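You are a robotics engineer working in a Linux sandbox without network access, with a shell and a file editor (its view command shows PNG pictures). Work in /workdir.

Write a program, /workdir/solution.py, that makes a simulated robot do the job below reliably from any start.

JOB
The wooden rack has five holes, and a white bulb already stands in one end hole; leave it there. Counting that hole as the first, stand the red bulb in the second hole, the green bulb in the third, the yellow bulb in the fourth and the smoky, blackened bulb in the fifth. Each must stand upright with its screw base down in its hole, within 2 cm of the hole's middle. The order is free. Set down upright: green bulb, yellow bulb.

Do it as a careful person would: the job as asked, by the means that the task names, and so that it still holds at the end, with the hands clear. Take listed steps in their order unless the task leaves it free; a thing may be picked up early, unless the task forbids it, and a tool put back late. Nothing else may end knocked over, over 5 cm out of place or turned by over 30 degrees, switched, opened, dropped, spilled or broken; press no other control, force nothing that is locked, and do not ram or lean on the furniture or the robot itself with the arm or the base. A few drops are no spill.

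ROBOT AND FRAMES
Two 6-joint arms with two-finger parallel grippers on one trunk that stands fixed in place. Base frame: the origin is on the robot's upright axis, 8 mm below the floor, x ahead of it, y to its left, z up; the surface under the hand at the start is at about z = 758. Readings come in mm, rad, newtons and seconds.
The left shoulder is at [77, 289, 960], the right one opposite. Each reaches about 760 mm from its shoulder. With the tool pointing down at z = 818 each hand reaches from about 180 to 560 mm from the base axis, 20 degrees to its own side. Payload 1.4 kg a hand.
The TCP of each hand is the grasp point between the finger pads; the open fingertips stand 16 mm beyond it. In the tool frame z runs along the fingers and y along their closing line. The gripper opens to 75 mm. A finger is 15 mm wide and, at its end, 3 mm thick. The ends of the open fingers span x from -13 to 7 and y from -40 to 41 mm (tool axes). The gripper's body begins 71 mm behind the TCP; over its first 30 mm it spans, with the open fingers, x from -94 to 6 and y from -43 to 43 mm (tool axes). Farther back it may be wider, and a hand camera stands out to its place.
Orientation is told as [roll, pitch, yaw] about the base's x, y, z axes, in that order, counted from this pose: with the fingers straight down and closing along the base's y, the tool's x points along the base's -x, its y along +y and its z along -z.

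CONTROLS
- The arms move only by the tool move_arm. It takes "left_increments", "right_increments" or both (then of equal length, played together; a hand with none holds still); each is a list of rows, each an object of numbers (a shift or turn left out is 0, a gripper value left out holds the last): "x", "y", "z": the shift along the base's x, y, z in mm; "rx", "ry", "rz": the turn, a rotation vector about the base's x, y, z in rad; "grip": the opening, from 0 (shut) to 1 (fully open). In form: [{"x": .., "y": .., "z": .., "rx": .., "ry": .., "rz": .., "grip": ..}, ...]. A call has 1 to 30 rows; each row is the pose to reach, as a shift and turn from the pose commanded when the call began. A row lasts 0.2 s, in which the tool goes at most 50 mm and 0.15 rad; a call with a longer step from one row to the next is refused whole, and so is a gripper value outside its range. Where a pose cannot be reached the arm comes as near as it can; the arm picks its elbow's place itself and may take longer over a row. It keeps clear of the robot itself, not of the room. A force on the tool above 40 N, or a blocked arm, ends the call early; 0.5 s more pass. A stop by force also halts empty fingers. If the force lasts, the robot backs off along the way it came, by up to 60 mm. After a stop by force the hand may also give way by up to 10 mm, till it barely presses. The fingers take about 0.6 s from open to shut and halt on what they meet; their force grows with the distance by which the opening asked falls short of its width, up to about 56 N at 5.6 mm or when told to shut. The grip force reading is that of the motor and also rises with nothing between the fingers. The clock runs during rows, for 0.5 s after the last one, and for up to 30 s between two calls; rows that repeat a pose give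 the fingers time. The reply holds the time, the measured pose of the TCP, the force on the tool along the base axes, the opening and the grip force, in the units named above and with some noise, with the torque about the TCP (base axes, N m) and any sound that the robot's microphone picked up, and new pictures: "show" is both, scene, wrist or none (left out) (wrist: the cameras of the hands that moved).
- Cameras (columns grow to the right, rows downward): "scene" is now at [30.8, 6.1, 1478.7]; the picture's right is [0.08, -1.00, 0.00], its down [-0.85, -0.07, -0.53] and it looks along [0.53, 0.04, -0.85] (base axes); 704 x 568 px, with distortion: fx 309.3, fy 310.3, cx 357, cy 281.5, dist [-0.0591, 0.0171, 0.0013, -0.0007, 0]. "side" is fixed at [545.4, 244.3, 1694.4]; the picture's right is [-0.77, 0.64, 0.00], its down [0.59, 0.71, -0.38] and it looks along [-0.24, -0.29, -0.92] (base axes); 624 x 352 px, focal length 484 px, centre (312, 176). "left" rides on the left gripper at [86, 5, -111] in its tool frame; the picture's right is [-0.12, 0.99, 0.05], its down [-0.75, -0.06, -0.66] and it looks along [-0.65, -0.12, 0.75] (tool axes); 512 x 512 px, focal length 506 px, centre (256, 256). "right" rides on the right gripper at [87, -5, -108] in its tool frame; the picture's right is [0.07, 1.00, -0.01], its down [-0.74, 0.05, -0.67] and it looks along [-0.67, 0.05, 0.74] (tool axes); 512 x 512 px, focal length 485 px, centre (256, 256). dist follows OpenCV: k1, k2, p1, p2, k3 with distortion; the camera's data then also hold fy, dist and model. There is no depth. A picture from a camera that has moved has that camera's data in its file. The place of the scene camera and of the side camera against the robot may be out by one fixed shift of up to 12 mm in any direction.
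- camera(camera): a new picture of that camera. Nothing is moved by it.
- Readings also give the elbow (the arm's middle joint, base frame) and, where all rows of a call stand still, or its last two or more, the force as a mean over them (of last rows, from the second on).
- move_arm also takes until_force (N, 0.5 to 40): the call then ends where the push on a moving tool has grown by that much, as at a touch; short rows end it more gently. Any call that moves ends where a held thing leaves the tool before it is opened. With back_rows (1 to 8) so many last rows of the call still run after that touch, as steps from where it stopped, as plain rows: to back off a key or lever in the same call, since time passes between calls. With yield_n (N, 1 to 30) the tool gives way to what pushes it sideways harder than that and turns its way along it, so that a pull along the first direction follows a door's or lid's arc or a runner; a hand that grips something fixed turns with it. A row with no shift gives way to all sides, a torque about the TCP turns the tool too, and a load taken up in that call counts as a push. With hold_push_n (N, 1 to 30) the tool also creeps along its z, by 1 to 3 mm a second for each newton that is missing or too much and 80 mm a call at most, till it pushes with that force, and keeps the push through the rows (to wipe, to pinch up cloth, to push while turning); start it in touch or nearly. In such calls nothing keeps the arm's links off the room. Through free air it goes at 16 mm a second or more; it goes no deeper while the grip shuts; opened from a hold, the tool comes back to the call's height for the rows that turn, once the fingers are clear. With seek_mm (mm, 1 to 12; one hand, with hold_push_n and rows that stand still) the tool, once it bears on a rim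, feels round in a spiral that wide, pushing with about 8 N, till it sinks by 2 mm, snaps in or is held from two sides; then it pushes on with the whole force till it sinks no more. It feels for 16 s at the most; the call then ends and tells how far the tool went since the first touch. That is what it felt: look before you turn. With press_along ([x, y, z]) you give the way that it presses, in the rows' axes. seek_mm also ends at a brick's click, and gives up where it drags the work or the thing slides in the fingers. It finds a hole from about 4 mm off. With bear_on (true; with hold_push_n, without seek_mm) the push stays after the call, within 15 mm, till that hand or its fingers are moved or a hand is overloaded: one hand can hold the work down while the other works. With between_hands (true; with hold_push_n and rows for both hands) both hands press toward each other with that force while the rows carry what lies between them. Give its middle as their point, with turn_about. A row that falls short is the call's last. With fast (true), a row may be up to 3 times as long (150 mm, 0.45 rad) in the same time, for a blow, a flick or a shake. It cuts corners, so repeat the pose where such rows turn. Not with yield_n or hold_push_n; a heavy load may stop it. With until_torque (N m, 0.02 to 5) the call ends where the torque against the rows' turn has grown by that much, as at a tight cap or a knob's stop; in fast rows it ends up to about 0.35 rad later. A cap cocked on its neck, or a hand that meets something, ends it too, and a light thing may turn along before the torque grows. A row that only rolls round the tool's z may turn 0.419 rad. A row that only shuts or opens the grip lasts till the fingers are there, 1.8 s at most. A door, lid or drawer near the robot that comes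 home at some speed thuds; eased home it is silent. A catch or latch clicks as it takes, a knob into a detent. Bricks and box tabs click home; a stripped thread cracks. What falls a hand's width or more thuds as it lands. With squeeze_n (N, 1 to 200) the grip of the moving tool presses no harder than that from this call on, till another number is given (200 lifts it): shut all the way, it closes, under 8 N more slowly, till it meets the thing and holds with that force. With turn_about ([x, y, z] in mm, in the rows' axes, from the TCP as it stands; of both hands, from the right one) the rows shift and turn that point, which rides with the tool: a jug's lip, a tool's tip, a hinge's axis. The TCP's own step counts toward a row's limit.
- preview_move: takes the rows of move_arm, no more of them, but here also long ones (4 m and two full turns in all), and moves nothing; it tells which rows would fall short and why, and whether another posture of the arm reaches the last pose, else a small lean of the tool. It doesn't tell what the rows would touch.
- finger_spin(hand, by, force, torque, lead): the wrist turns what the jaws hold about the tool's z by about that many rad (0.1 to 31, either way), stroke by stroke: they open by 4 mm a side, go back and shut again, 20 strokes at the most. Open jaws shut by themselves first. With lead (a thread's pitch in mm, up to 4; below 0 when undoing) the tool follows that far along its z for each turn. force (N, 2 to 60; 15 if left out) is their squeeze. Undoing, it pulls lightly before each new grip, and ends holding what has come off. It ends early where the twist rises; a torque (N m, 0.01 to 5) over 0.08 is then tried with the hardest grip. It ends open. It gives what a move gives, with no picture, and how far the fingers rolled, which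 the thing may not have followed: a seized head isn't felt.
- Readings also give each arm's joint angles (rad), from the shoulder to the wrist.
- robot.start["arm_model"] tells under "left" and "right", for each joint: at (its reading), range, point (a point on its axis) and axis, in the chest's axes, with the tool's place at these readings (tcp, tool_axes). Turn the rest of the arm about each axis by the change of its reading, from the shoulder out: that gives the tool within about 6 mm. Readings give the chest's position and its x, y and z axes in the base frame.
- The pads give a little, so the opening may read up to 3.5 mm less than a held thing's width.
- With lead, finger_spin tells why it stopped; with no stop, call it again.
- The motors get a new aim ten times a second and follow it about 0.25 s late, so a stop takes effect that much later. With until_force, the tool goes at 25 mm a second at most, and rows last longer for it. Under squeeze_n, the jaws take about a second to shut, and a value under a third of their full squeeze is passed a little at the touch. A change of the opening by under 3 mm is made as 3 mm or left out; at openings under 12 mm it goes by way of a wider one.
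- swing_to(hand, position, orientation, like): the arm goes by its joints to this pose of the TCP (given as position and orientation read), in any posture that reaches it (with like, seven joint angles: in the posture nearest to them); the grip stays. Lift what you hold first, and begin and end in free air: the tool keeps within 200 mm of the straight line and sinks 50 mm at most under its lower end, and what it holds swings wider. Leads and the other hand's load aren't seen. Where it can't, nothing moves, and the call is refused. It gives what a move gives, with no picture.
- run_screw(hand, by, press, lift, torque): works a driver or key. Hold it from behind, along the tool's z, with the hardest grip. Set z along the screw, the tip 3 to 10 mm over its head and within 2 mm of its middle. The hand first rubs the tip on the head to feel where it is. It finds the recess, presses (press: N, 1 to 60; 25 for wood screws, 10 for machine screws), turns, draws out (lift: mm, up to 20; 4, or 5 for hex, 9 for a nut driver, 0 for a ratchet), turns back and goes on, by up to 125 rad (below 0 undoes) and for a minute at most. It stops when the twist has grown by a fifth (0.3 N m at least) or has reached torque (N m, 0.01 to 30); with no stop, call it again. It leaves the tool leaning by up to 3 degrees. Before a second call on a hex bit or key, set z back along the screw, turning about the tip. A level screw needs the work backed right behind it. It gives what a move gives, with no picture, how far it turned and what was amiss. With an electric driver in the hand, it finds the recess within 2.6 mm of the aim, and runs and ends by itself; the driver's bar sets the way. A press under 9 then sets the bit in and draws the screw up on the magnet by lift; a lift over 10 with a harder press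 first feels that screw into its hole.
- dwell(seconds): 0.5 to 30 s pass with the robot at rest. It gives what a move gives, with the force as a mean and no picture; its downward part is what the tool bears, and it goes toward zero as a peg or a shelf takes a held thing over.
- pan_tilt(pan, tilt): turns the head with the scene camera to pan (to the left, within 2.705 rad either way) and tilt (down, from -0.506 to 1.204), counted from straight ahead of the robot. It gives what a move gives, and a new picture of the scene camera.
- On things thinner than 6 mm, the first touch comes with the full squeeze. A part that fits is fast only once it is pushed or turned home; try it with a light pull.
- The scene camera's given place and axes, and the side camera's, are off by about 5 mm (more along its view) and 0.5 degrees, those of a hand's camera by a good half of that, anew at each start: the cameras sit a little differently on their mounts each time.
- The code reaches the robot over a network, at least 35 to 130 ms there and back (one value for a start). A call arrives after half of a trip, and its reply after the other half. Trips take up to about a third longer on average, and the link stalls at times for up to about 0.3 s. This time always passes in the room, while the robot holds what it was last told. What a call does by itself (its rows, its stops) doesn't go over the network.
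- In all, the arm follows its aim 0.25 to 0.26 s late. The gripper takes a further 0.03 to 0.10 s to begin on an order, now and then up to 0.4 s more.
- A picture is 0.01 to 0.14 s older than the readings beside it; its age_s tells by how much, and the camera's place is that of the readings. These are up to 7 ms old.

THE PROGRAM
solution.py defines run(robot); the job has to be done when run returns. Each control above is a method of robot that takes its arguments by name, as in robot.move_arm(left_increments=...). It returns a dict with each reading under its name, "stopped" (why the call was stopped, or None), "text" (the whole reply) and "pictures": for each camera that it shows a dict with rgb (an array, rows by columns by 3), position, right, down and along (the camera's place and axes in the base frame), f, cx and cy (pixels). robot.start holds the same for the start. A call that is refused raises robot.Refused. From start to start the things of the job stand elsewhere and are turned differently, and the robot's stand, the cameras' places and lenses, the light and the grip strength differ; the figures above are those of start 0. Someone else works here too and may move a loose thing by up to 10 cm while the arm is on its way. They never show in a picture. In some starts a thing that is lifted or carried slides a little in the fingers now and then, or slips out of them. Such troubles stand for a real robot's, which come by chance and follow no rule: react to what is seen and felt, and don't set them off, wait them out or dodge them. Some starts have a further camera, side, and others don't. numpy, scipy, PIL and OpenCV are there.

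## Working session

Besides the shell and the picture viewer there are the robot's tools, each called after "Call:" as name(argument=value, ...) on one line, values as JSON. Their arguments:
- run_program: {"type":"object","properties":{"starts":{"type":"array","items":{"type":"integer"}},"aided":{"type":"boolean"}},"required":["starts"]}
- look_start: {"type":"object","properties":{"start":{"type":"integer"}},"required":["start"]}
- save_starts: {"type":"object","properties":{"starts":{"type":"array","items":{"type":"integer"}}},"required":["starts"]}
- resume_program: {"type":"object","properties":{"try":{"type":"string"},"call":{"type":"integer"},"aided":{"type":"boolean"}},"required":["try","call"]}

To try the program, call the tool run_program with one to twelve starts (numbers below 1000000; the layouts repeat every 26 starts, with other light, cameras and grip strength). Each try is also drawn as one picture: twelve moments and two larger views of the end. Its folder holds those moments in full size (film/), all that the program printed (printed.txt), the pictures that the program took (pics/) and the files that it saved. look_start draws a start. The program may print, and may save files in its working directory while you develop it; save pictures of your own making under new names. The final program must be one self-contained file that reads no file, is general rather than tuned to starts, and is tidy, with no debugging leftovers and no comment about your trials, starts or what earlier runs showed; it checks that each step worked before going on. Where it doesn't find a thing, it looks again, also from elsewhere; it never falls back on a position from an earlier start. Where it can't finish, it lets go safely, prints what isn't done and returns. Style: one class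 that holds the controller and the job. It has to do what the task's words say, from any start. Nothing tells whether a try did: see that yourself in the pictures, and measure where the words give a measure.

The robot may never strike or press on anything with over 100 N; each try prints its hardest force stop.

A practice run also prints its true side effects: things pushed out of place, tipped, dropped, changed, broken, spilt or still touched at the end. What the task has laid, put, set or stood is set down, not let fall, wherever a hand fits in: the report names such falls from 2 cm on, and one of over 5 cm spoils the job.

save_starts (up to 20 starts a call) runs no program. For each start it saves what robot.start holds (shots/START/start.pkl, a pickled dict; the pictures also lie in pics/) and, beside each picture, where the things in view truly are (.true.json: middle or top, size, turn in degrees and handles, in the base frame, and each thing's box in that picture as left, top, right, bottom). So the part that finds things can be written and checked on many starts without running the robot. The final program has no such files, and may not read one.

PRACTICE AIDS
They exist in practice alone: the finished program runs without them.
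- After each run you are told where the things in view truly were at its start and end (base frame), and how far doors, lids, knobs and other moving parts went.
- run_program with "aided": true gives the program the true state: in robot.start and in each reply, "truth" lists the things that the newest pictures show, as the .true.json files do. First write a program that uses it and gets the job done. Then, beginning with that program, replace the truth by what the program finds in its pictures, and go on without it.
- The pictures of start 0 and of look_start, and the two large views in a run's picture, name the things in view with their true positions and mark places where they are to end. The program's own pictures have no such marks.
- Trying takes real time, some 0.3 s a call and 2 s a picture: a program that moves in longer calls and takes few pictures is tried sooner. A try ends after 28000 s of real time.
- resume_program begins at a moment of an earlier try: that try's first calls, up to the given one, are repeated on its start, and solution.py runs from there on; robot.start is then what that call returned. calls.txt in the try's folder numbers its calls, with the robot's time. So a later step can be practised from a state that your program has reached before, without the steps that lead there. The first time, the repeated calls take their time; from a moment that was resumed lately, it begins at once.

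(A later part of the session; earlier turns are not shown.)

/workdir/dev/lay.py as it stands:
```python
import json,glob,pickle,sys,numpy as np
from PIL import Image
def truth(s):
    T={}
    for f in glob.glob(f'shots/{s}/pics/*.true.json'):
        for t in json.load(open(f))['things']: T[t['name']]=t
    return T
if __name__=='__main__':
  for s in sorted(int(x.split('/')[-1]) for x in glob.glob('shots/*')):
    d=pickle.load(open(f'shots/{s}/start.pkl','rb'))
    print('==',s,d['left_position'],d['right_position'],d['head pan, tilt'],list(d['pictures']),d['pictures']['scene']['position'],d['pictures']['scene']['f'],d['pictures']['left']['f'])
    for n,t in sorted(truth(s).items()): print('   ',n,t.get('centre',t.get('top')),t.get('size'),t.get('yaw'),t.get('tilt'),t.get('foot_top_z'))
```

View /workdir/dev/m1.png

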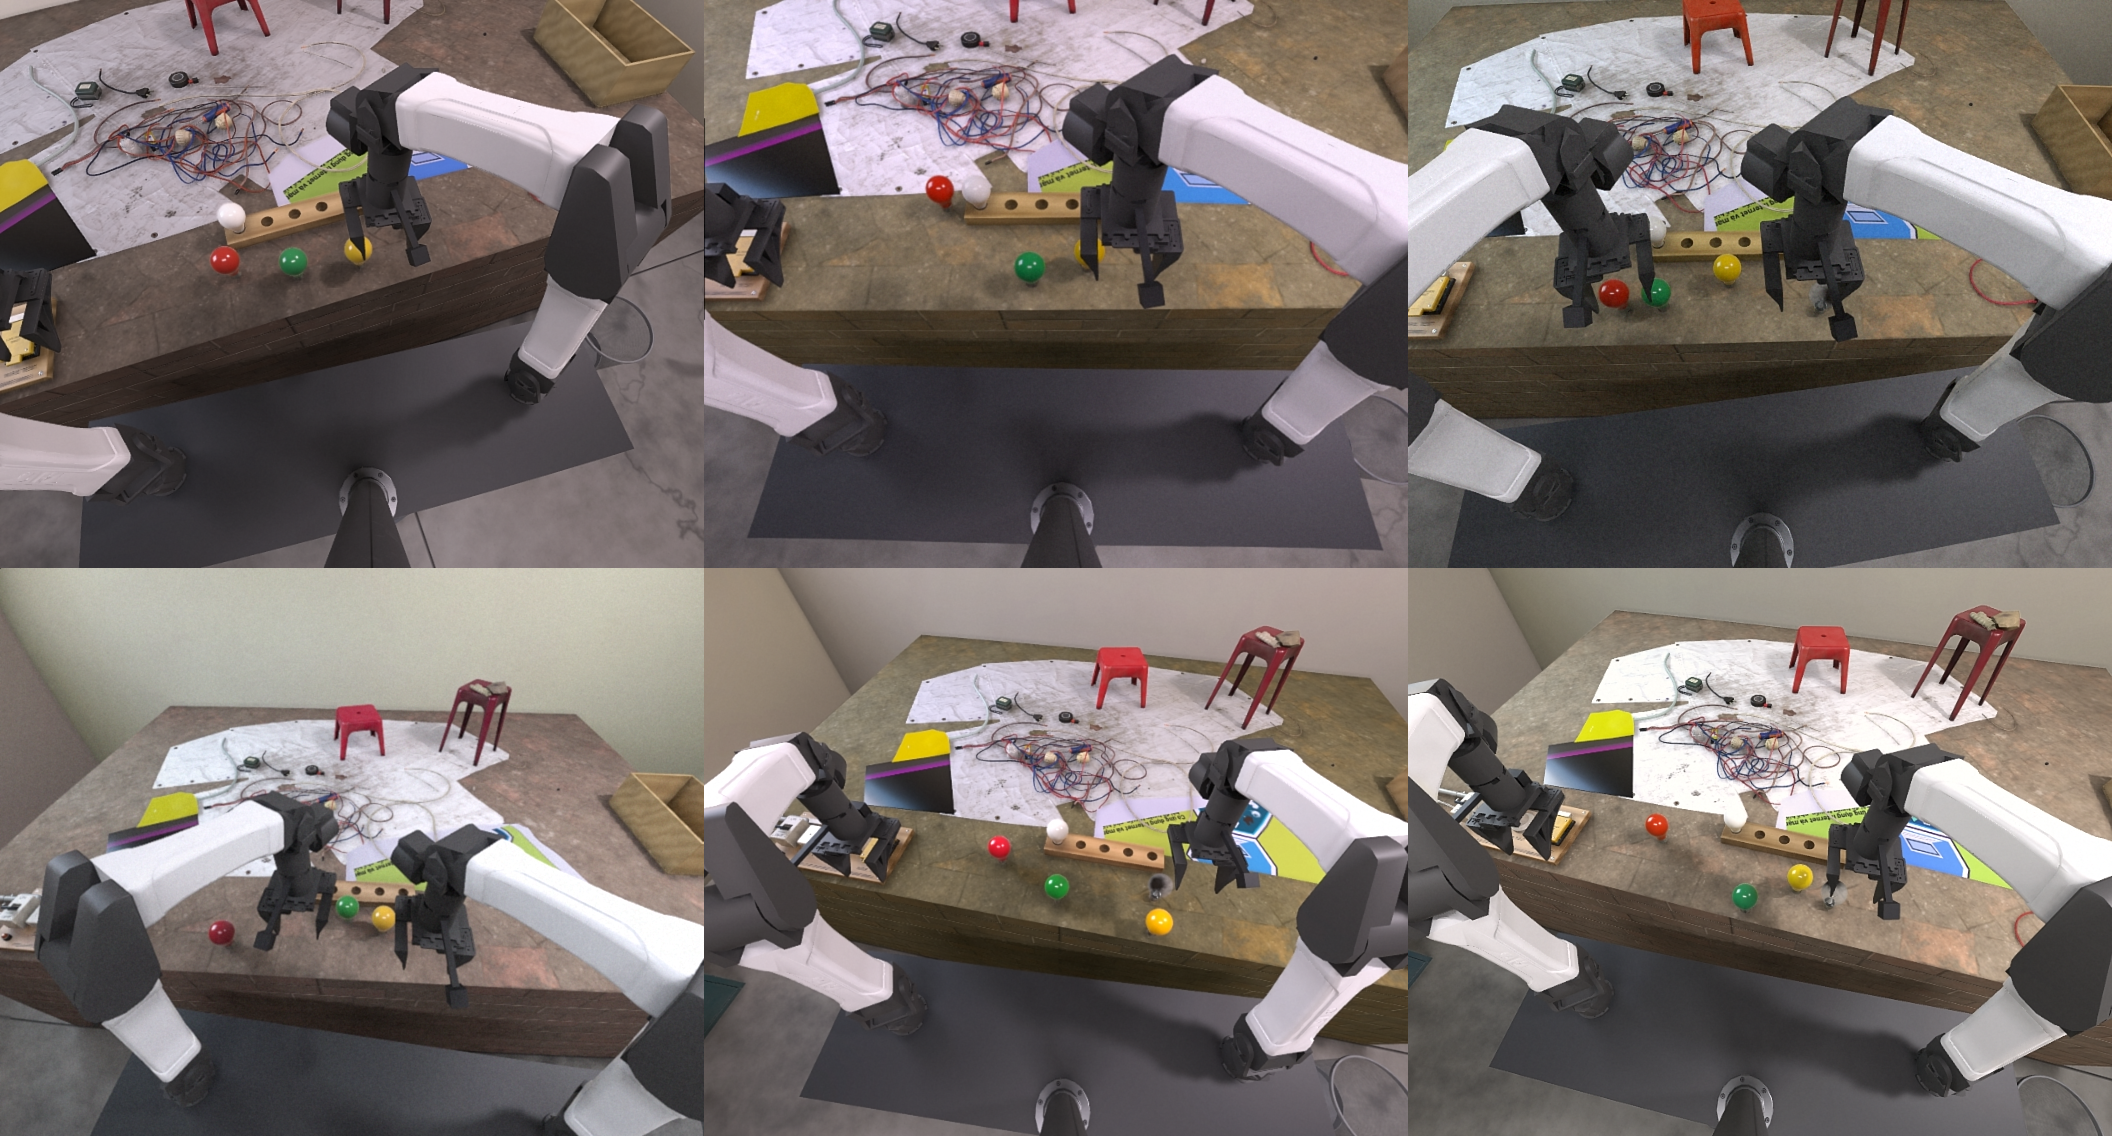

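```bash
cd /workdir && cat > dev/kin.py <<'E'
import numpy as np, pickle
from scipy.spatial.transform import Rotation as Ro
class Kin:
    def __init__(s, m, chest):
        s.at=np.array(m['at']); s.rng=np.array(m['range']); s.pt=np.array(m['point'])+chest; s.ax=np.array(m['axis'])
        s.tcp=np.array(m['tcp'])+chest; s.R=np.array(m['tool_axes']).T
    def fk(s,q):
        R=np.eye(3); t=np.zeros(3); P=[];A=[]
        for i in range(7):
            P.append(R@s.pt[i]+t); A.append(R@s.ax[i])
            Ri=Ro.from_rotvec(s.ax[i]*(q[i]-s.at[i])).as_matrix()
            t=t+R@(s.pt[i]-Ri@s.pt[i]); R=R@Ri
        return R@s.tcp+t, R@s.R, np.array(P), np.array(A)
    def ik(s,p,R,q0=None):
        q=(s.at if q0 is None else q0).copy()
        for it in range(60):
            pp,RR,P,A=s.fk(q)
            e=np.r_[p-pp, 200*Ro.from_matrix(R@RR.T).as_rotvec()]
            if np.linalg.norm(e)<0.05: break
            J=np.r_[np.cross(A,pp-P).T,200*A.T]
            dq=np.linalg.solve(J.T@J+25*np.eye(7),J.T@e)
            dq*=min(1,0.4/np.abs(dq).max())
            q=np.clip(q+dq,s.rng[:,0],s.rng[:,1])
        return q,np.linalg.norm(e)
DOWN=np.diag([-1.,1,-1])
def rz(a): return Ro.from_rotvec([0,0,a]).as_matrix()
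def ry(a): return Ro.from_rotvec([0,a,0]).as_matrix()
if __name__=='__main__':
    d=pickle.load(open('shots/0/start.pkl','rb'))
    k=Kin(d['arm_model']['right'],np.array(d['chest position']))
    for z in (830,900,960):
      for roll in (0,45,60,90,135,180):
        row=[]
        for tilt in (0,10,20,30,45,60,75,90):
            R=ry(-np.radians(tilt))@rz(np.radians(roll))@DOWN
            ok=[]
            q=None
            for r in range(150,800,10):
                qq,e=k.ik(np.array([60+r,-300,z]),R,q)
                if e<0.5: ok.append(r); q=qq
            row.append(f'{tilt}:{ok[0]}-{ok[-1]}' if ok else f'{tilt}:none')
        print(z,roll,' '.join(row))
E
python3 dev/kin.py
python3 - <<'E'
import sys; sys.path.insert(0,'/workdir/dev')
from lay import *
import cv2
def proj(c,P):
    d=np.array(P)-c['position']; x,y,z=d@c['right'],d@c['down'],d@c['along']
    return c['cx']+c['f']*x/z,c['cy']+c['f']*y/z,z
ims=[]
for s,h in [(0,'right'),(1,'right'),(2,'left'),(4,'right'),(8,'right'),(9,'right'),(10,'right'),(11,'right')]:
    d=pickle.load(open(f'shots/{s}/start.pkl','rb')); c=d['pictures'][h]; im=c['rgb'].copy()
    for n,t in truth(s).items():
        if n.endswith('bulb'):
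            u,v,z=proj(c,np.array(t['centre'])+[0,0,22.5])
            if z>0: cv2.circle(im,(int(u),int(v)),3,(255,0,255),-1)
    ims.append(im)
Image.fromarray(np.vstack([np.hstack(ims[:4]),np.hstack(ims[4:])])).save('dev/m0.png')
E
```

```text
830 0 0:150-480 10:150-520 20:150-560 30:150-600 45:210-670 60:290-720 75:380-750 90:550-770
830 45 0:150-490 10:150-530 20:150-570 30:150-620 45:230-680 60:300-720 75:400-750 90:550-760
830 60 0:150-500 10:150-540 20:150-580 30:150-620 45:240-680 60:300-730 75:420-760 90:560-760
830 90 0:150-520 10:150-560 20:150-600 30:150-640 45:260-700 60:310-740 75:440-760 90:150-750
830 135 0:none 10:150-160 20:150-180 30:none 45:none 60:none 75:150-160 90:150-160
830 180 0:none 10:none 20:none 30:none 45:none 60:none 75:none 90:none
900 0 0:150-450 10:150-500 20:150-540 30:150-590 45:150-650 60:180-710 75:320-750 90:470-770
900 45 0:150-460 10:150-510 20:150-550 30:150-600 45:150-660 60:180-720 75:150-750 90:490-770
900 60 0:150-470 10:150-520 20:150-560 30:150-610 45:150-670 60:150-720 75:150-760 90:500-770
900 90 0:150-490 10:150-540 20:150-590 30:150-630 45:150-690 60:150-740 75:340-760 90:150-770
900 135 0:none 10:150-160 20:150-180 30:150-190 45:150-210 60:none 75:none 90:150-160
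900 180 0:none 10:none 20:none 30:none 45:none 60:none 75:none 90:none
960 0 0:150-400 10:150-460 20:150-510 30:150-560 45:150-630 60:150-690 75:220-740 90:340-770
960 45 0:150-410 10:150-480 20:150-530 30:150-570 45:150-640 60:150-700 75:160-750 90:340-770
960 60 0:150-420 10:150-490 20:150-540 30:150-580 45:150-650 60:150-710 75:160-750 90:340-770
960 90 0:150-440 10:150-510 20:150-560 30:150-610 45:150-670 60:150-720 75:160-760 90:150-770
960 135 0:none 10:150-160 20:150-180 30:150-190 45:150-210 60:160-210 75:150-170 90:150-160
960 180 0:none 10:none 20:none 30:none 45:none 60:none 75:none 90:none
```

View /workdir/dev/m0.png

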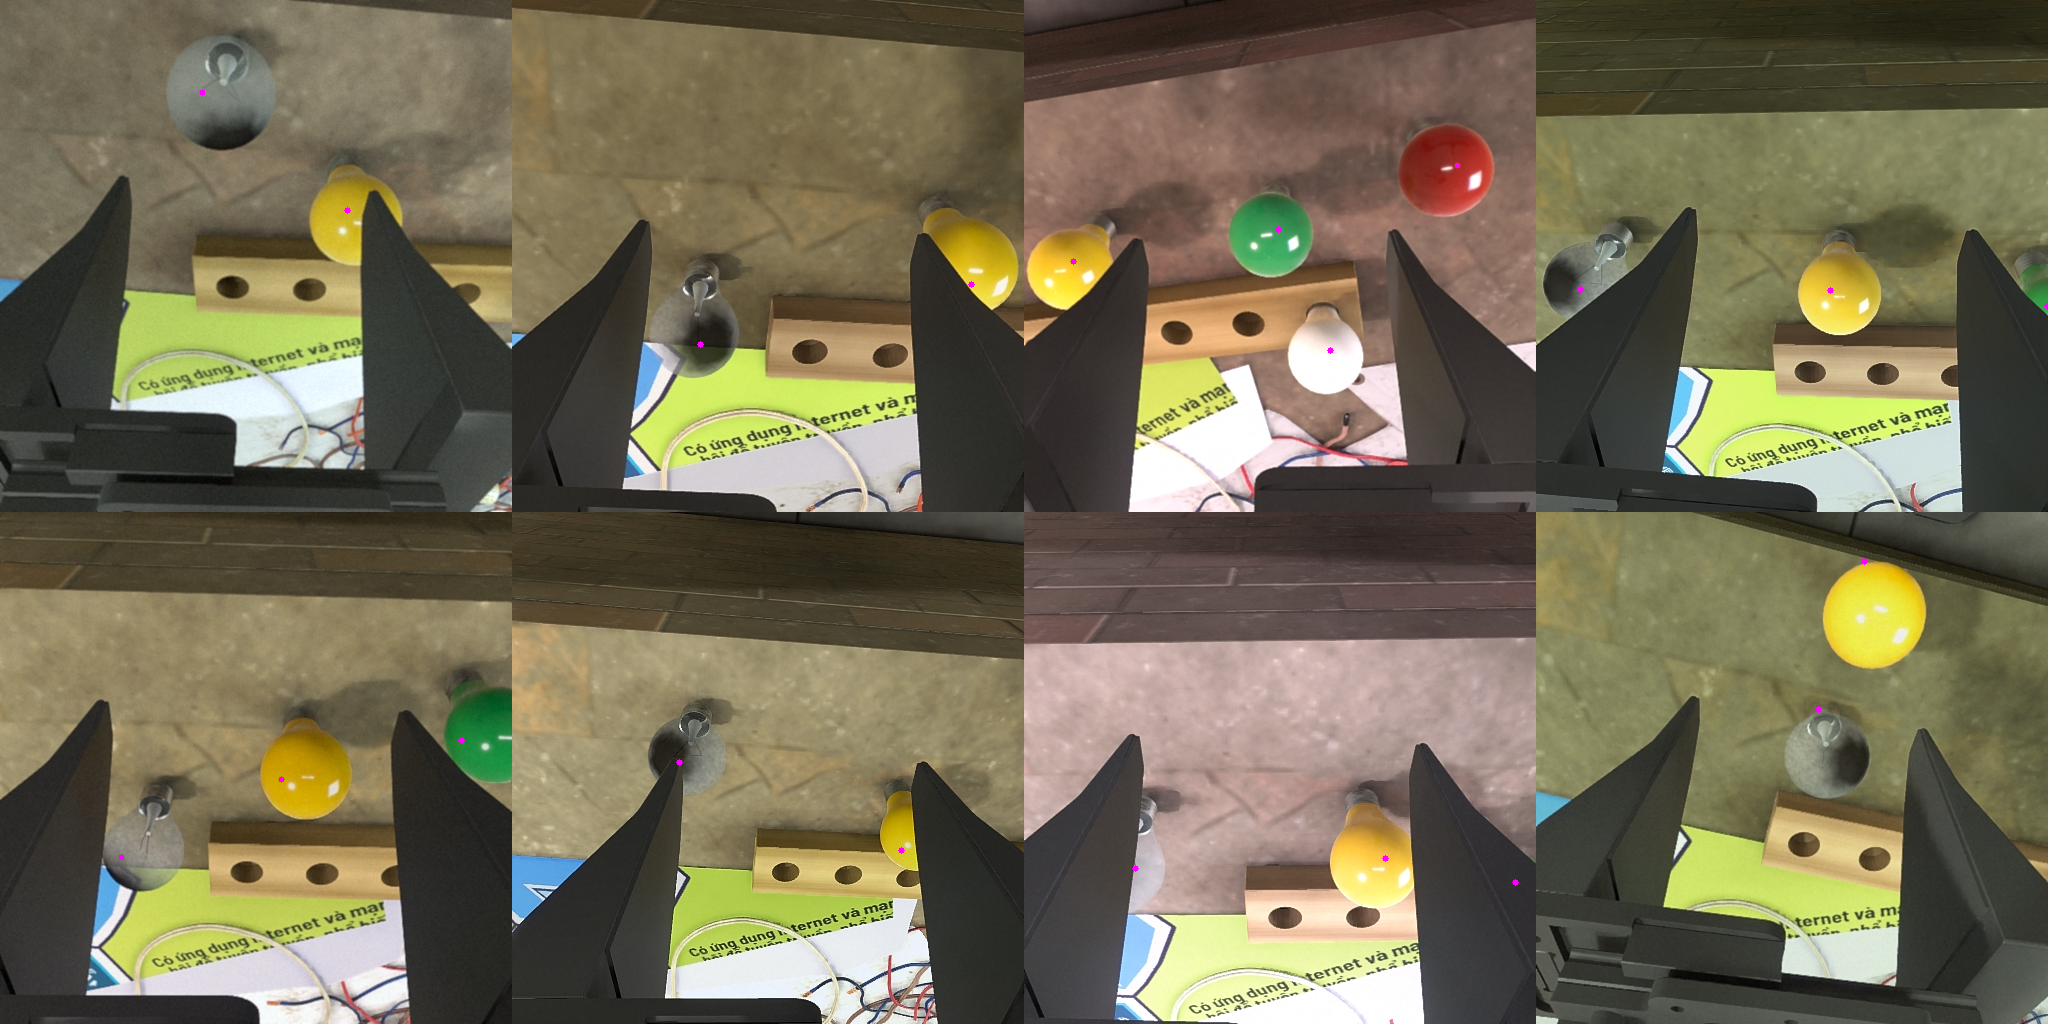

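```bash
cd /workdir && cat > solution.py <<'E'
import numpy as np, pickle, os, time
from scipy.spatial.transform import Rotation as Ro
DOWN=np.diag([-1.,1,-1])
def rv(v): return Ro.from_rotvec(v).as_matrix()
class C:
    def __init__(s,robot):
        s.r=robot; s.last=robot.start; s.log=[('start',{},robot.start)]
    def call(s,name,**k):
        s.last=getattr(s.r,name)(**k); s.log.append((name,k,s.last)); return s.last
    def pose(s,h):
        return np.array(s.last[h+'_position']), Ro.from_euler('xyz',s.last[h+'_orientation']).as_matrix()@DOWN
    def go(s,h,p,R,show=None,hold=0,**k):
        p0,R0=s.pose(h); d=np.array(p)-p0; w=Ro.from_matrix(R@R0.T).as_rotvec()
        n=int(max(1,np.ceil(max(np.linalg.norm(d)/40,np.linalg.norm(w)/0.13))))
        rows=[dict(zip(['x','y','z','rx','ry','rz'],map(float,np.r_[d,w]*min(1,(i+1)/n)))) for i in range(n+hold)]
        if show: k['show']=show
        r=s.call('move_arm',**{h+'_increments':rows},**k)
        p1,R1=s.pose(h)
        print(h,np.round(p),'err',np.round(p1-p,1),np.round(np.degrees(Ro.from_matrix(R1@R.T).as_rotvec()),1),r['stopped'],r[h+'_contact_force'],r['clock'])
        return r
def orient(h,p,tilt,yaw):
    b=np.array([60,300 if h=='left' else -300]); a=np.arctan2(p[1]-b[1],p[0]-b[0])
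    return rv(np.radians(tilt)*np.array([np.sin(a),-np.cos(a),0]))@rv([0,0,np.radians(yaw)])@DOWN
def run(robot):
    c=C(robot); print(os.getcwd(), os.listdir('.'))
    tr=robot.start['truth']; print(type(tr), str(tr)[:600])
    park={h:np.array([250,s*470,1020]) for h,s in (('left',1),('right',-1))}
    for h in park: c.go(h,park[h],orient(h,park[h],0,0))
    print(c.last['text'])
    r=c.call('pan_tilt',pan=0.0,tilt=1.0)
    print(r['text'])
    tr=r['truth']; tr=tr['things'] if isinstance(tr,dict) and 'things' in tr else tr
    T={t['name']:t for t in tr}
    rc=np.array(T['wooden bulb rack']['centre'])
    for h,s in (('right',-1),('left',1)):
        for dx,dy,dz,tilt,yaw in [(-100,60,170,10,0),(-100,0,170,15,0),(-60,0,150,20,0),(-60,60,150,20,0),(-60,60,200,20,0),(0,60,150,30,0),(0,60,150,30,45),(0,100,150,30,90),(0,40,150,30,90),(0,100,150,30,90),(-60,100,150,30,90),(-100,100,180,10,60),(-100,60,170,10,0)]:
            p=rc+[dx,s*dy,dz]; R=orient(h,p,tilt,-s*yaw)
            c.go(h,p,R); c.go(h,p,R); c.go(h,p,R,show='wrist',hold=2)
        c.go(h,park[h],orient(h,park[h],0,0))
    r=robot.camera(camera='left'); print(r.keys(), r['text'])
    r=robot.preview_move(left_increments=[{'x':100},{'x':600}]); print(r)
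    pickle.dump(c.log,open('log.pkl','wb'))
E
```

```text
(no output)
```

Call:
run_program(starts=[0,11], aided=true)

```text
start 0: the program ran to its end; ended at 101 s after 85 calls; force stops 0; side effects: none; picture: runs/002_start0/film.png
truly, at the start (base frame, mm): red bulb middle [307.0, 280.0, 810.0], turned -74.0 degrees; wooden bulb rack middle [504.0, -15.0, 773.0], turned -84.0 degrees; green bulb middle [373.0, 122.0, 810.0], turned -7.0 degrees; yellow bulb middle [398.0, -77.0, 810.0], turned -87.0 degrees; blackened bulb middle [324.0, -171.0, 810.0], turned 79.0 degrees; empty hole of the bulb rack top [517.0, -151.0, 766.0], turned -84.0 degrees; white bulb middle [491.0, 120.0, 818.0], turned -27.0 degrees; taped-off cord end middle [659.0, 122.0, 761.0], turned 98.0 degrees
truly, at the end (base frame, mm): red bulb middle [307.0, 280.0, 810.0], turned -74.0 degrees; wooden bulb rack middle [504.0, -15.0, 773.0], turned -84.0 degrees; green bulb middle [373.0, 122.0, 810.0], turned -7.0 degrees; yellow bulb middle [398.0, -77.0, 810.0], turned -87.0 degrees; blackened bulb middle [324.0, -171.0, 810.0], turned 79.0 degrees; empty hole of the bulb rack top [517.0, -151.0, 766.0], turned -84.0 degrees; white bulb middle [491.0, 120.0, 818.0], turned -27.0 degrees; test clamp lid middle [368.0, 612.0, 794.0], turned to -0.0 degrees (shut 0.0, open 100.0); red holder tail middle [454.0, -675.0, 763.0]; black lamp holder middle [388.0, -765.0, 777.0], turned -8.0 degrees
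truly, parts that move: test clamp lid turns from 0 (shut) to 100 (open) degrees: -0 at the start, -0 to -0 on the way, -0 at the end
eft [404.  85. 953.] err [ 0.8 -1.1  1.8] [-0.1 -0.2  0.2] None [0.8, -1.9, 1.3] 92.2
left [404.  85. 953.] err [-0.5  0.6 -4.4] [0.1 0.3 0.2] None [-4.2, 2.1, -1.5] 93.5
left [404.  45. 943.] err [ 0.8 -1.3  2.2] [-0.6 -0.8 -0.2] None [0.2, -0.1, 1.6] 95.9
left [404.  45. 943.] err [-0.9  0.3 -1.3] [ 0.1  0.2 -0.1] None [-9.2, 5.5, -3.4] 96.7
left [404.  45. 943.] err [-0.2 -0.2 -0.6] [ 0.1  0.3 -0.1] None [-5.9, 3.0, -1.2] 97.9
left [ 250  470 1020] err [ 0.2 -0.5 -0.5] [-0.3 -0.   1.2] None [-2.8, -3.4, -3.0] 100.9
dict_keys(['stopped', 'text', 'taken', 'truth', 'pictures']) taken
{'stopped': None, 'text': 'left hand would fall short: row 1, 2 (row 1: joint 4 at its end (1 is at the shoulder); short by 22.0 mm and 0.0 rad; no clear posture reaches the last pose from here)', 'left hand would fall short': 'row 1, 2 (row 1: joint 4 at its end (1 is at the shoulder); short by 22.0 mm and 0.0 rad; no clear posture reaches the last pose from here)', 'truth': [{'name': 'red bulb', 'centre': [307.0, 280.0, 810.0], 'size': [59.0, 59.0, 104.0], 'yaw': -74.0, 'tilt': 0, 'foot_top_z': [758.0, 862.0]}, {'name': 'wooden bulb rack', 'centre': [504.0, -15.0, 773.0], 'size': [340.0, 70.0, 30.0], 'yaw': -84.0, 'tilt': 0, 'foot_top_z': [758.0, 788.0]}, {'name': 'green bulb', 'centre': [373.0, 122.0, 810.0], 'size': [59.0, 59.0, 104.0], 'yaw': -7.0, 'tilt': 0, 'foot_top_z': [758.0, 862.0]}, {'name': 'yellow bulb', 'centre': [398.0, -77.0, 810.0], 'size': [59.0, 59.0, 104.0], 'yaw': -87.0, 'tilt': 0, 'foot_top_z': [758.0, 862.0]}, {'name': 'blackened bulb', 'centre': [324.0, -171.0, 810.0], 'size': [59.0, 59.0, 104.0], 'yaw': 79.0, 'tilt': 0, 'foot_top_z':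 [758.0, 862.0]}, {'name': 'empty hole of the bulb rack', 'top': [517.0, -151.0, 766.0], 'size': [29.0, 29.0], 'yaw': -84.0}, {'name': 'white bulb', 'centre': [491.0, 120.0, 818.0], 'size': [59.0, 59.0, 104.0], 'yaw': -27.0, 'tilt': 0, 'foot_top_z': [766.0, 870.0]}, {'name': 'test clamp lid', 'centre': [368.0, 612.0, 794.0], 'handles': [[320.0, 610.0, 799.0]], 'moves': 'turns', 'axis': [-0.04, 1.0, 0.0], 'pivot': [410.0, 614.0, 788.0], 'now': -0.0, 'shut_open': [0.0, 100.0]}, {'name': 'red holder tail', 'centre': [454.0, -675.0, 763.0], 'corners': [[506.0, -649.0, 760.0], [422.0, -620.0, 760.0], [386.0, -737.0, 775.0], [498.0, -773.0, 760.0]], 'top_z': 781.0}, {'name': 'black lamp holder', 'centre': [388.0, -765.0, 777.0], 'size': [41.0, 39.0, 56.0], 'yaw': -8.0, 'tilt': 86, 'foot_top_z': [750.0, 804.0]}], 'pictures': {}}

start 11: the program ran to its end; ended at 101 s after 85 calls; force stops 0; side effects: none; picture: runs/002_start11/film.png
truly, at the start (base frame, mm): red bulb middle [474.0, 232.0, 807.0], turned 3.0 degrees; wooden bulb rack middle [535.0, -53.0, 771.0], turned -94.0 degrees; green bulb middle [374.0, 63.0, 807.0], turned 4.0 degrees; yellow bulb middle [311.0, -183.0, 807.0], turned 89.0 degrees; blackened bulb middle [408.0, -192.0, 807.0], turned 173.0 degrees; empty hole of the bulb rack top [525.0, -188.0, 764.0], turned -94.0 degrees; white bulb middle [545.0, 83.0, 816.0], turned -3.0 degrees; test clamp lid middle [452.0, 585.0, 792.0], turned to -0.0 degrees (shut 0.0, open 100.0)
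truly, at the end (base frame, mm): red bulb middle [474.0, 232.0, 807.0], turned 3.0 degrees; wooden bulb rack middle [535.0, -53.0, 771.0], turned -94.0 degrees; green bulb middle [374.0, 63.0, 807.0], turned 4.0 degrees; yellow bulb middle [311.0, -183.0, 807.0], turned 89.0 degrees; blackened bulb middle [408.0, -192.0, 807.0], turned 173.0 degrees; empty hole of the bulb rack top [525.0, -188.0, 764.0], turned -94.0 degrees; white bulb middle [545.0, 83.0, 816.0], turned -3.0 degrees; test clamp lid middle [452.0, 585.0, 792.0], turned to -0.0 degrees (shut 0.0, open 100.0); red holder tail middle [388.0, -704.0, 761.0]
truly, parts that move: test clamp lid turns from 0 (shut) to 100 (open) degrees: -0 at the start, -0 to -0 on the way, -0 at the end
7. 921.] err [-1.2  1.3 -2.1] [-0.   0.2  0.3] None [0.3, 0.4, -0.3] 89.8
left [435.  47. 951.] err [-1.1  0.7  5.3] [-0.  -1.2 -0.1] None [-8.7, 6.9, -3.1] 91.4
left [435.  47. 951.] err [-0.6 -0.6 -0.1] [0.  0.2 0.1] None [-8.5, 6.0, -2.6] 92.2
left [435.  47. 951.] err [-0.7 -0.6  0.1] [0.  0.2 0.1] None [-5.5, 3.3, -1.4] 93.4
left [435.   7. 941.] err [ 2.2 -0.5 -0.8] [-0.3 -0.  -0.4] None [-4.4, 2.7, -1.1] 95.8
left [435.   7. 941.] err [-0.1  0.5 -6.7] [0.2 0.9 0.3] None [4.9, -2.8, 2.2] 96.6
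left [435.   7. 941.] err [-0.6 -0.1 -3.1] [0.  0.4 0.1] None [6.3, -4.0, 1.9] 97.8
left [ 250  470 1020] err [ 0.6 -1.   6.3] [-0.7 -1.4  0.2] None [-3.5, -4.1, -3.7] 101.1
dict_keys(['stopped', 'text', 'taken', 'truth', 'pictures']) taken
{'stopped': None, 'text': 'left hand would fall short: row 1, 2 (row 1: joint 4 at its end (1 is at the shoulder); short by 36.0 mm and 0.0 rad; no clear posture reaches the last pose from here)', 'left hand would fall short': 'row 1, 2 (row 1: joint 4 at its end (1 is at the shoulder); short by 36.0 mm and 0.0 rad; no clear posture reaches the last pose from here)', 'truth': [{'name': 'red bulb', 'centre': [474.0, 232.0, 807.0], 'size': [59.0, 59.0, 104.0], 'yaw': 3.0, 'tilt': 0, 'foot_top_z': [755.0, 859.0]}, {'name': 'wooden bulb rack', 'centre': [535.0, -53.0, 771.0], 'size': [340.0, 70.0, 30.0], 'yaw': -94.0, 'tilt': 1, 'foot_top_z': [755.0, 786.0]}, {'name': 'green bulb', 'centre': [374.0, 63.0, 807.0], 'size': [59.0, 59.0, 104.0], 'yaw': 4.0, 'tilt': 0, 'foot_top_z': [755.0, 859.0]}, {'name': 'yellow bulb', 'centre': [311.0, -183.0, 807.0], 'size': [59.0, 59.0, 104.0], 'yaw': 89.0, 'tilt': 0, 'foot_top_z': [755.0, 859.0]}, {'name': 'blackened bulb', 'centre': [408.0, -192.0, 807.0], 'size': [59.0, 59.0, 104.0], 'yaw': 173.0, 'tilt': 0, 'foot_top_z': [755.0, 859.0]}, {'name': 'empty hole of the bulb rack', 'top': [525.0, -188.0, 764.0], 'size': [29.0, 29.0], 'yaw': -94.0}, {'name': 'white bulb', 'centre': [545.0, 83.0, 816.0], 'size': [59.0, 59.0, 104.0], 'yaw': -3.0, 'tilt': 1, 'foot_top_z': [763.0, 868.0]}, {'name': 'test clamp lid', 'centre': [452.0, 585.0, 792.0], 'handles': [[405.0, 589.0, 796.0]], 'moves': 'turns', 'axis': [0.07, 1.0, 0.0], 'pivot': [495.0, 582.0, 785.0], 'now': -0.0, 'shut_open': [0.0, 100.0]}, {'name': 'red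 holder tail', 'centre': [388.0, -704.0, 761.0], 'corners': [[443.0, -684.0, 757.0], [363.0, -645.0, 758.0], [313.0, -757.0, 773.0], [420.0, -806.0, 757.0]], 'top_z': 778.0}], 'pictures': {}}
```

```bash
cd /workdir; ls runs/002_start0 runs/002_start0/pics | head -40; head -c 9000 runs/002_start0/printed.txt | cut -c1-200
```

```text
runs/002_start0:
calls.txt
film
film.png
log.pkl
pics
printed.txt
solution.py

runs/002_start0/pics:
000_left.json
000_left.png
000_right.json
000_right.png
000_scene.json
000_scene.png
000_side.json
000_side.png
003_scene.json
003_scene.png
006_right.json
006_right.png
010_right.json
010_right.png
013_right.json
013_right.png
017_right.json
017_right.png
020_right.json
020_right.png
024_right.json
024_right.png
027_right.json
027_right.png
031_right.json
031_right.png
035_right.json
035_right.png
038_right.json
038_right.png
/workdir/runs/002_start0 ['.link', 'solution.py', 'printed.txt', 'pics']
<class 'list'> [{'name': 'red bulb', 'centre': [307.0, 280.0, 810.0], 'size': [59.0, 59.0, 104.0], 'yaw': -74.0, 'tilt': 0, 'foot_top_z': [758.0, 862.0]}, {'name': 'wooden bulb rack', 'centre': [504.0
left [ 250  470 1020] err [ 0.4  1.3 -1.2] [ 0.6  0.2 -0. ] None [-2.8, -2.6, -3.1] 2.6
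right [ 250 -470 1020] err [-0.5  1.1  1.8] [-0.3  0.3 -0.3] None [-2.8, 3.2, -3.8] 5.0
clock: 5.0
left_position: [250.2, 471.7, 1018.8]
left_orientation: [0.01, 0.003, 0.0]
left_contact_force: [-2.3, -2.1, -1.9]
left_wrist_torque: [0.07, -0.02, 0.04]
left_finger_gap: 74.9
left_gripper_force: 0.1
left_joint angles: [-0.627, 0.075, 0.0, 1.593, 1.47, 1.581, -0.627]
left_elbow: [92.0, 322.9, 1223.0]
right_position: [249.5, -468.9, 1021.8]
right_orientation: [-0.006, 0.005, -0.005]
right_contact_force: [-2.8, 3.2, -3.8]
right_wrist_torque: [-0.07, 0.03, -0.04]
right_finger_gap: 74.9
right_gripper_force: 0.0
right_joint angles: [-0.623, 0.073, 0.0, 1.585, 1.485, 1.578, -0.618]
right_elbow: [91.9, -323.0, 1223.0]
right joints allow a turn about the tool's z of: [2.793, -1.396]
chest position: [0.2, -0.1, 959.8]
chest axes: [[1.0, 0.0, 0.0], [0.0, 1.0, 0.0], [0.0, 0.0, 1.0]]
head pan, tilt: [0.079, 1.014]
clock: 6.1
left_position: [250.2, 471.7, 1018.8]
left_orientation: [0.01, 0.003, 0.0]
left_contact_force: [-1.8, -2.0, -2.0]
left_wrist_torque: [0.08, 0.02, 0.07]
left_finger_gap: 74.9
left_gripper_force: 0.1
left_joint angles: [-0.627, 0.075, 0.0, 1.593, 1.47, 1.581, -0.627]
left_elbow: [92.0, 322.9, 1223.0]
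right_position: [249.5, -469.7, 1021.5]
right_orientation: [-0.006, 0.004, -0.005]
right_contact_force: [-2.2, 2.1, -2.0]
right_wrist_torque: [-0.06, 0.03, -0.03]
right_finger_gap: 74.9
right_gripper_force: 0.0
right_joint angles: [-0.625, 0.073, 0.0, 1.583, 1.484, 1.578, -0.62]
right_elbow: [91.9, -323.0, 1223.0]
chest position: [0.2, -0.1, 959.8]
chest axes: [[1.0, 0.0, 0.0], [0.0, 1.0, 0.0], [0.0, 0.0, 1.0]]
head pan, tilt: [0.0, 1.0]
right [404. -75. 943.] err [-1.1  3.4  4.1] [ 0.6 -0.4  0.5] None [0.1, -0.5, 1.1] 9.0
right [404. -75. 943.] err [0.4 1.6 2.5] [ 0.6 -0.5  0.3] None [1.0, 1.5, 1.4] 9.7
right [404. -75. 943.] err [ 0.2 -1.3 -1.9] [-0.1  0.4 -0. ] None [-3.7, -1.6, 0.3] 10.9
right [404. -15. 943.] err [-1.6 -5.7 -3.6] [-0.8  0.3 -0.4] None [-3.8, -3.0, -2.3] 11.9
right [404. -15. 943.] err [2.8 1.  0.6] [ 0.1 -0.3 -0.1] None [0.1, -1.0, 0.3] 12.7
right [404. -15. 943.] err [ 1.5  0.2 -2.4] [-0.2 -0.  -0.1] None [2.3, 0.6, 0.7] 13.8
right [444. -15. 923.] err [-1.8  1.3  7. ] [ 0.5 -0.3  0. ] None [1.4, 1.8, 1.7] 14.8
right [444. -15. 923.] err [-0.5 -0.1 -1.7] [ 0.2  0.2 -0.1] None [-3.2, -2.1, -0.2] 15.6
right [444. -15. 923.] err [-0.5 -0.4 -2.2] [-0.   0.1  0.2] None [-4.2, -3.6, -1.2] 16.8
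right [444. -75. 923.] err [ 1.   2.8 -6.4] [-0.6  1.2  0. ] None [4.9, 4.0, 0.7] 17.8
right [444. -75. 923.] err [-1.1 -0.3 -0.7] [-0.3  0.2 -0.1] None [3.0, 1.6, -0.5] 18.6
right [444. -75. 923.] err [ 0.5 -0.9 -0.9] [-0.2 -0.2  0.1] None [2.8, 1.8, 1.1] 19.7
right [444. -75. 973.] err [ 0.3 -1.2 -2.3] [ 0.1 -0.1  0.2] None [-3.9, -1.5, -2.9] 20.7
right [444. -75. 973.] err [ 0.5 -1.4  0.4] [ 0.  -0.3  0.1] None [-0.8, -0.2, -4.1] 21.5
right [444. -75. 973.] err [-0.5 -0.2  2.6] [ 0.2 -0.1 -0.1] None [-2.1, -1.3, -2.7] 22.7
right [504. -75. 923.] err [0.  2.4 9.2] [ 0.5 -0.8 -0.2] None [0.4, 0.9, 1.8] 23.9
right [504. -75. 923.] err [ 0.6 -1.2 -1.1] [ 0.3  0.2 -0. ] None [-1.6, -0.2, 1.4] 24.6
right [504. -75. 923.] err [-0.4 -0.1 -1.9] [-0.   0.2  0.2] None [-4.5, -2.7, -0.7] 25.8
right [504. -75. 923.] err [-0.2  0.  -1.7] [-0.2  0.1 -0.4] None [2.7, 1.1, 1.2] 27.8
right [504. -75. 923.] err [-1.9 -1.7 -5.1] [-0.6  0.5  0. ] None [-6.9, -2.8, -1.6] 28.7
right [504. -75. 923.] err [-0.3 -0.2 -1.6] [-0.4  0.1  0.1] None [-0.5, -0.8, -1.2] 29.9
right [ 504. -115.  923.] err [0.4 5.1 1.2] [0.9 0.8 0.6] None [2.1, 2.0, 0.3] 31.9
right [ 504. -115.  923.] err [ 1.1 -0.6 -0.4] [ 0.   0.2 -0. ] None [2.5, 1.7, 0.0] 32.6
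right [ 504. -115.  923.] err [-0.2 -0.9 -0.6] [-0.1  0.1  0.1] None [3.6, 2.6, 0.6] 33.8
right [504. -55. 923.] err [ 1.2 -2.6  8.3] [ 0.2 -1.5 -0.1] None [-7.7, -5.2, -2.1] 34.8
right [504. -55. 923.] err [ 1.3 -1.3  0.7] [-0.  -0.4  0. ] None [-8.0, -5.5, -1.4] 35.6
right [504. -55. 923.] err [-0.4  0.5  0.3] [ 0.   0.2 -0.2] None [-4.2, -4.2, -0.4] 36.7
right [ 504. -115.  923.] err [-1.1  4.  -7.5] [-0.4  1.2 -0.1] None [5.9, 4.8, 0.5] 37.7
right [ 504. -115.  923.] err [-0.4 -1.2 -1. ] [-0.3  0.2  0.1] None [7.4, 5.1, 0.5] 38.5
right [ 504. -115.  923.] err [ 0.  -0.9 -0.3] [ 0.1 -0.1  0.1] None [4.5, 2.3, 0.3] 39.7
right [ 444. -115.  923.] err [ 3.2 -2.2  0.7] [-0.1 -0.2  0.2] None [2.5, 0.4, 0.8] 40.8
right [ 444. -115.  923.] err [-0.3 -0.1  0.4] [ 0.1 -0.1 -0. ] None [5.2, 1.4, 0.0] 41.5
right [ 444. -115.  923.] err [-1.6  0.6 -0.5] [ 0.2 -0.  -0.2] None [3.0, 1.5, -0.5] 42.7
right [ 404. -115.  953.] err [-1.   0.9  6.7] [ 0.3 -1.2  0.3] None [-1.0, -0.4, -0.4] 44.3
right [ 404. -115.  953.] err [-0.1  0.  -0.7] [-0.2  0.2 -0. ] None [-7.6, -4.1, -2.6] 45.1
right [ 404. -115.  953.] err [ 0.   0.  -0.5] [-0.3  0.1  0.1] None [-4.3, -2.7, -1.0] 46.2
right [404. -75. 943.] err [-0.2 -0.1  3.9] [ 0.3 -0.4 -0.1] None [0.7, -0.2, 1.2] 48.6
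right [404. -75. 943.] err [ 1.   1.  -0.1] [ 0.5 -0.1 -0.1] None [-6.0, -3.3, -1.4] 49.4
right [404. -75. 943.] err [ 0.7  1.1 -0.4] [ 0.4 -0.2 -0.1] None [-0.3, 0.3, 1.3] 50.6
right [ 250 -470 1020] err [-0.8 -2.1 -3.6] [-0.4  0.4 -0.5] None [-1.8, 3.0, -3.1] 53.4
left [404.  45. 943.] err [ 2.5 -0.7  2.4] [-0.9 -0.4 -0.4] None [-7.5, 5.2, -2.5] 56.4
left [404.  45. 943.] err [ 1.5 -1.3  1.1] [-0.4 -0.3  0.3] None [3.3, -1.2, 2.3] 57.1
left [404.  45. 943.] err [-0.7  0.4 -1.1] [0.1 0.1 0.3] None [0.0, 0.9, 1.1] 58.3
left [404. -15. 943.] err [-4.6 -2.2  2.3] [ 0.7  0.4 -0.5] None [-8.2, 6.9, -3.8] 59.3
left [404. -15. 943.] err [-0.1 -2.4 -1.9] [ 0.1 -0.2 -0.2] None [4.0, -4.4, 2.3] 60.1
left [404. -15. 943.] err [ 0.2  1.  -4.5] [0.4 0.2 0.2] None [2.8, -2.1, 1.6] 61.2
left [444. -15. 923.] err [0.2 2.3 9.5] [-0.7 -0.9  0.5] None [-3.9, 2.1, -0.4] 62.2
left [444. -15. 923.] err [-0.1  2.2 -3.5] [0.4 0.4 0.1] None [-9.2, 5.8, -2.9] 63.0
left [444. -15. 923.] err [ 0.8 -0.1 -1.5] [ 0.1  0.2 -0.1] None [-1.3, 1.4, 0.0] 64.2
left [444.  45. 923.] err [ 1.3 -0.5 -4.7] [-0.1  0.4  0.1] None [8.1, -7.3, 2.1] 65.2
left [444.  45. 923.] err [-1.1  0.6 -2.9] [0.4 0.6 0.1] None [3.6, -1.7, 0.0] 66.0
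left [444.  45. 923.] err [ 0.  -0.5 -0.8] [-0.  -0.1 -0.1] None [5.6, -1.1, 0.7] 67.2
left [444.  45. 973.] err [ 0.9 -0.5  1.4] [-0.1 -0.2 -0.2] None [-6.5, 3.5, -4.4] 68.2
left [444.  45. 973.] err [ 0.6 -0.6  2.1] [-0.1 -0.2 -0.1] None [3.5, -0.8, 0.9] 69.0
left [444.  45. 973.] err [ 0.3 -0.4  2. ] [-0.1 -0.1 -0.1] None [3.1, -1.5, 0.9] 70.2
left [504.  45. 923.] err [-1.  -0.8  8.3] [-0.6 -0.9  0.4] None [5.8, -3.4, 1.7] 71.1
left [504.  45. 923.] err [-3.2  0.9 -4.7] [0.4 0.6 0. ] None [-8.5, 4.1, -2.3] 71.9
left [504.  45. 923.] err [-1.5  0.5 -2.9] [ 0.2  0.3 -0.2] None [-3.4, 0.5, -2.0] 73.1
left [504.  45. 923.] err [3.6 0.4 3. ] [-0.8  0.  -0.1] None [-3.9, 3.1, -0.8] 75.1
left [504.  45. 923.] err [ 1.2 -0.6  0.5] [ 0.3 -0.2 -0.1] None [-5.2, 4.3, -2.3] 76.0
left [504.  45. 923.] err [ 0.8  0.1 -0.1] [ 0.3 -0.1  0. ] None [1.6, -1.8, 1.8] 77.1
left [504.  85. 923.] err [-3.1  0.  -8.1] [0.3 1.  0.2] None [8.6, -6.2, 1.0] 79.1
left [504.  85. 923.] err [-1.9  0.3 -4. ] [0.2 0.4 0.2] None [-1.0, 0.1, -1.7] 79.9
left [504.  85. 923.] err [-0.1 -0.2 -0.1] [ 0.2 -0.1 -0.1] None [-1.2, -0.4, -1.7] 81.1
left [504.  25. 923.] err [ 2.3  1.7 14.1] [-0.4 -1.5 -0.3] None [-6.9, 6.0, -2.6] 82.1
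left [504.  25. 923.] err [0.4 0.1 0. ] [ 0.1 -0.1 -0.1] None [-3.3, 3.6, -0.4] 82.8
left [504.  25. 923.] err [ 0.2  0.2 -0.5] [-0.1  0.1  0.3] None [-3.9, 3.0, -0.1] 84.0
left [504.  85. 923.] err [ 0.7 -3.8 -8.1] [0.1 0.9 0.1] None [7.2, -4.8, -0.1] 85.0
left [504.  85. 923.] err [-1.  -0.5 -2.2] [0.1 0.3 0.1] None [4.6, -3.2, 0.2] 85.8
left [504.  85. 923.] err [ 0.2  1.6 -0.1] [ 0.1 -0.  -0.2] None [5.2, -3.4, 1.1] 87.0
left [444.  85. 923.] err [ 0.6 -0.2  3.5] [-0.2 -0.3 -0.2] None [7.3, -3.5, 0.0] 87.9
left [444.  85. 923.] err [-1.3  1.4 -1. ] [-0.1 -0.2 -0.1] None [3.1, -1.6, 0.3] 88.7
left [444.  85. 923.] err [-1.7  1.8 -1.1] [ 0.1 -0.2  0.1] None [-0.8, 1.3, -1.7] 89.9
left [404.  85. 953.] err [ 1.7 -1.1  8.5] [ 0.3 -0.7 -0.4] None [-2.7, 0.4, -1.6] 91.5
left [404.  85. 953.] err [ 0.8 -1.1  1.8] [-0.1 -0.2  0.2] 
```

```bash
cd /workdir && cat > dev/mont.py <<'E'
import sys,glob,cv2,numpy as np
def mont(files,out,cols=4,size=400):
    ims=[]
    for f in files:
        im=cv2.imread(f) if isinstance(f,str) else f
        im=cv2.resize(im,(size,int(round(size*im.shape[0]/im.shape[1]))),interpolation=cv2.INTER_AREA if size<im.shape[1] else cv2.INTER_CUBIC)
        if isinstance(f,str): cv2.putText(im,f.split('/')[-1][:-4],(3,14),0,0.5,(0,255,255),1)
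        ims.append(im)
    H=max(i.shape[0] for i in ims); ims=[np.pad(i,((0,H-i.shape[0]),(0,0),(0,0))) for i in ims]
    while len(ims)%cols: ims.append(ims[0]*0)
    cv2.imwrite(out,np.vstack([np.hstack(ims[i:i+cols]) for i in range(0,len(ims),cols)]))
if __name__=='__main__':
    mont(sys.argv[3:],'/workdir/dev/m0.png',int(sys.argv[1]),int(sys.argv[2]))
E
python3 dev/mont.py 6 320 $(ls runs/002_start11/pics/*_right.png | tail -12) $(ls runs/002_start11/pics/*_left.png | tail -13 | head -12)
```

```text
(no output)
```

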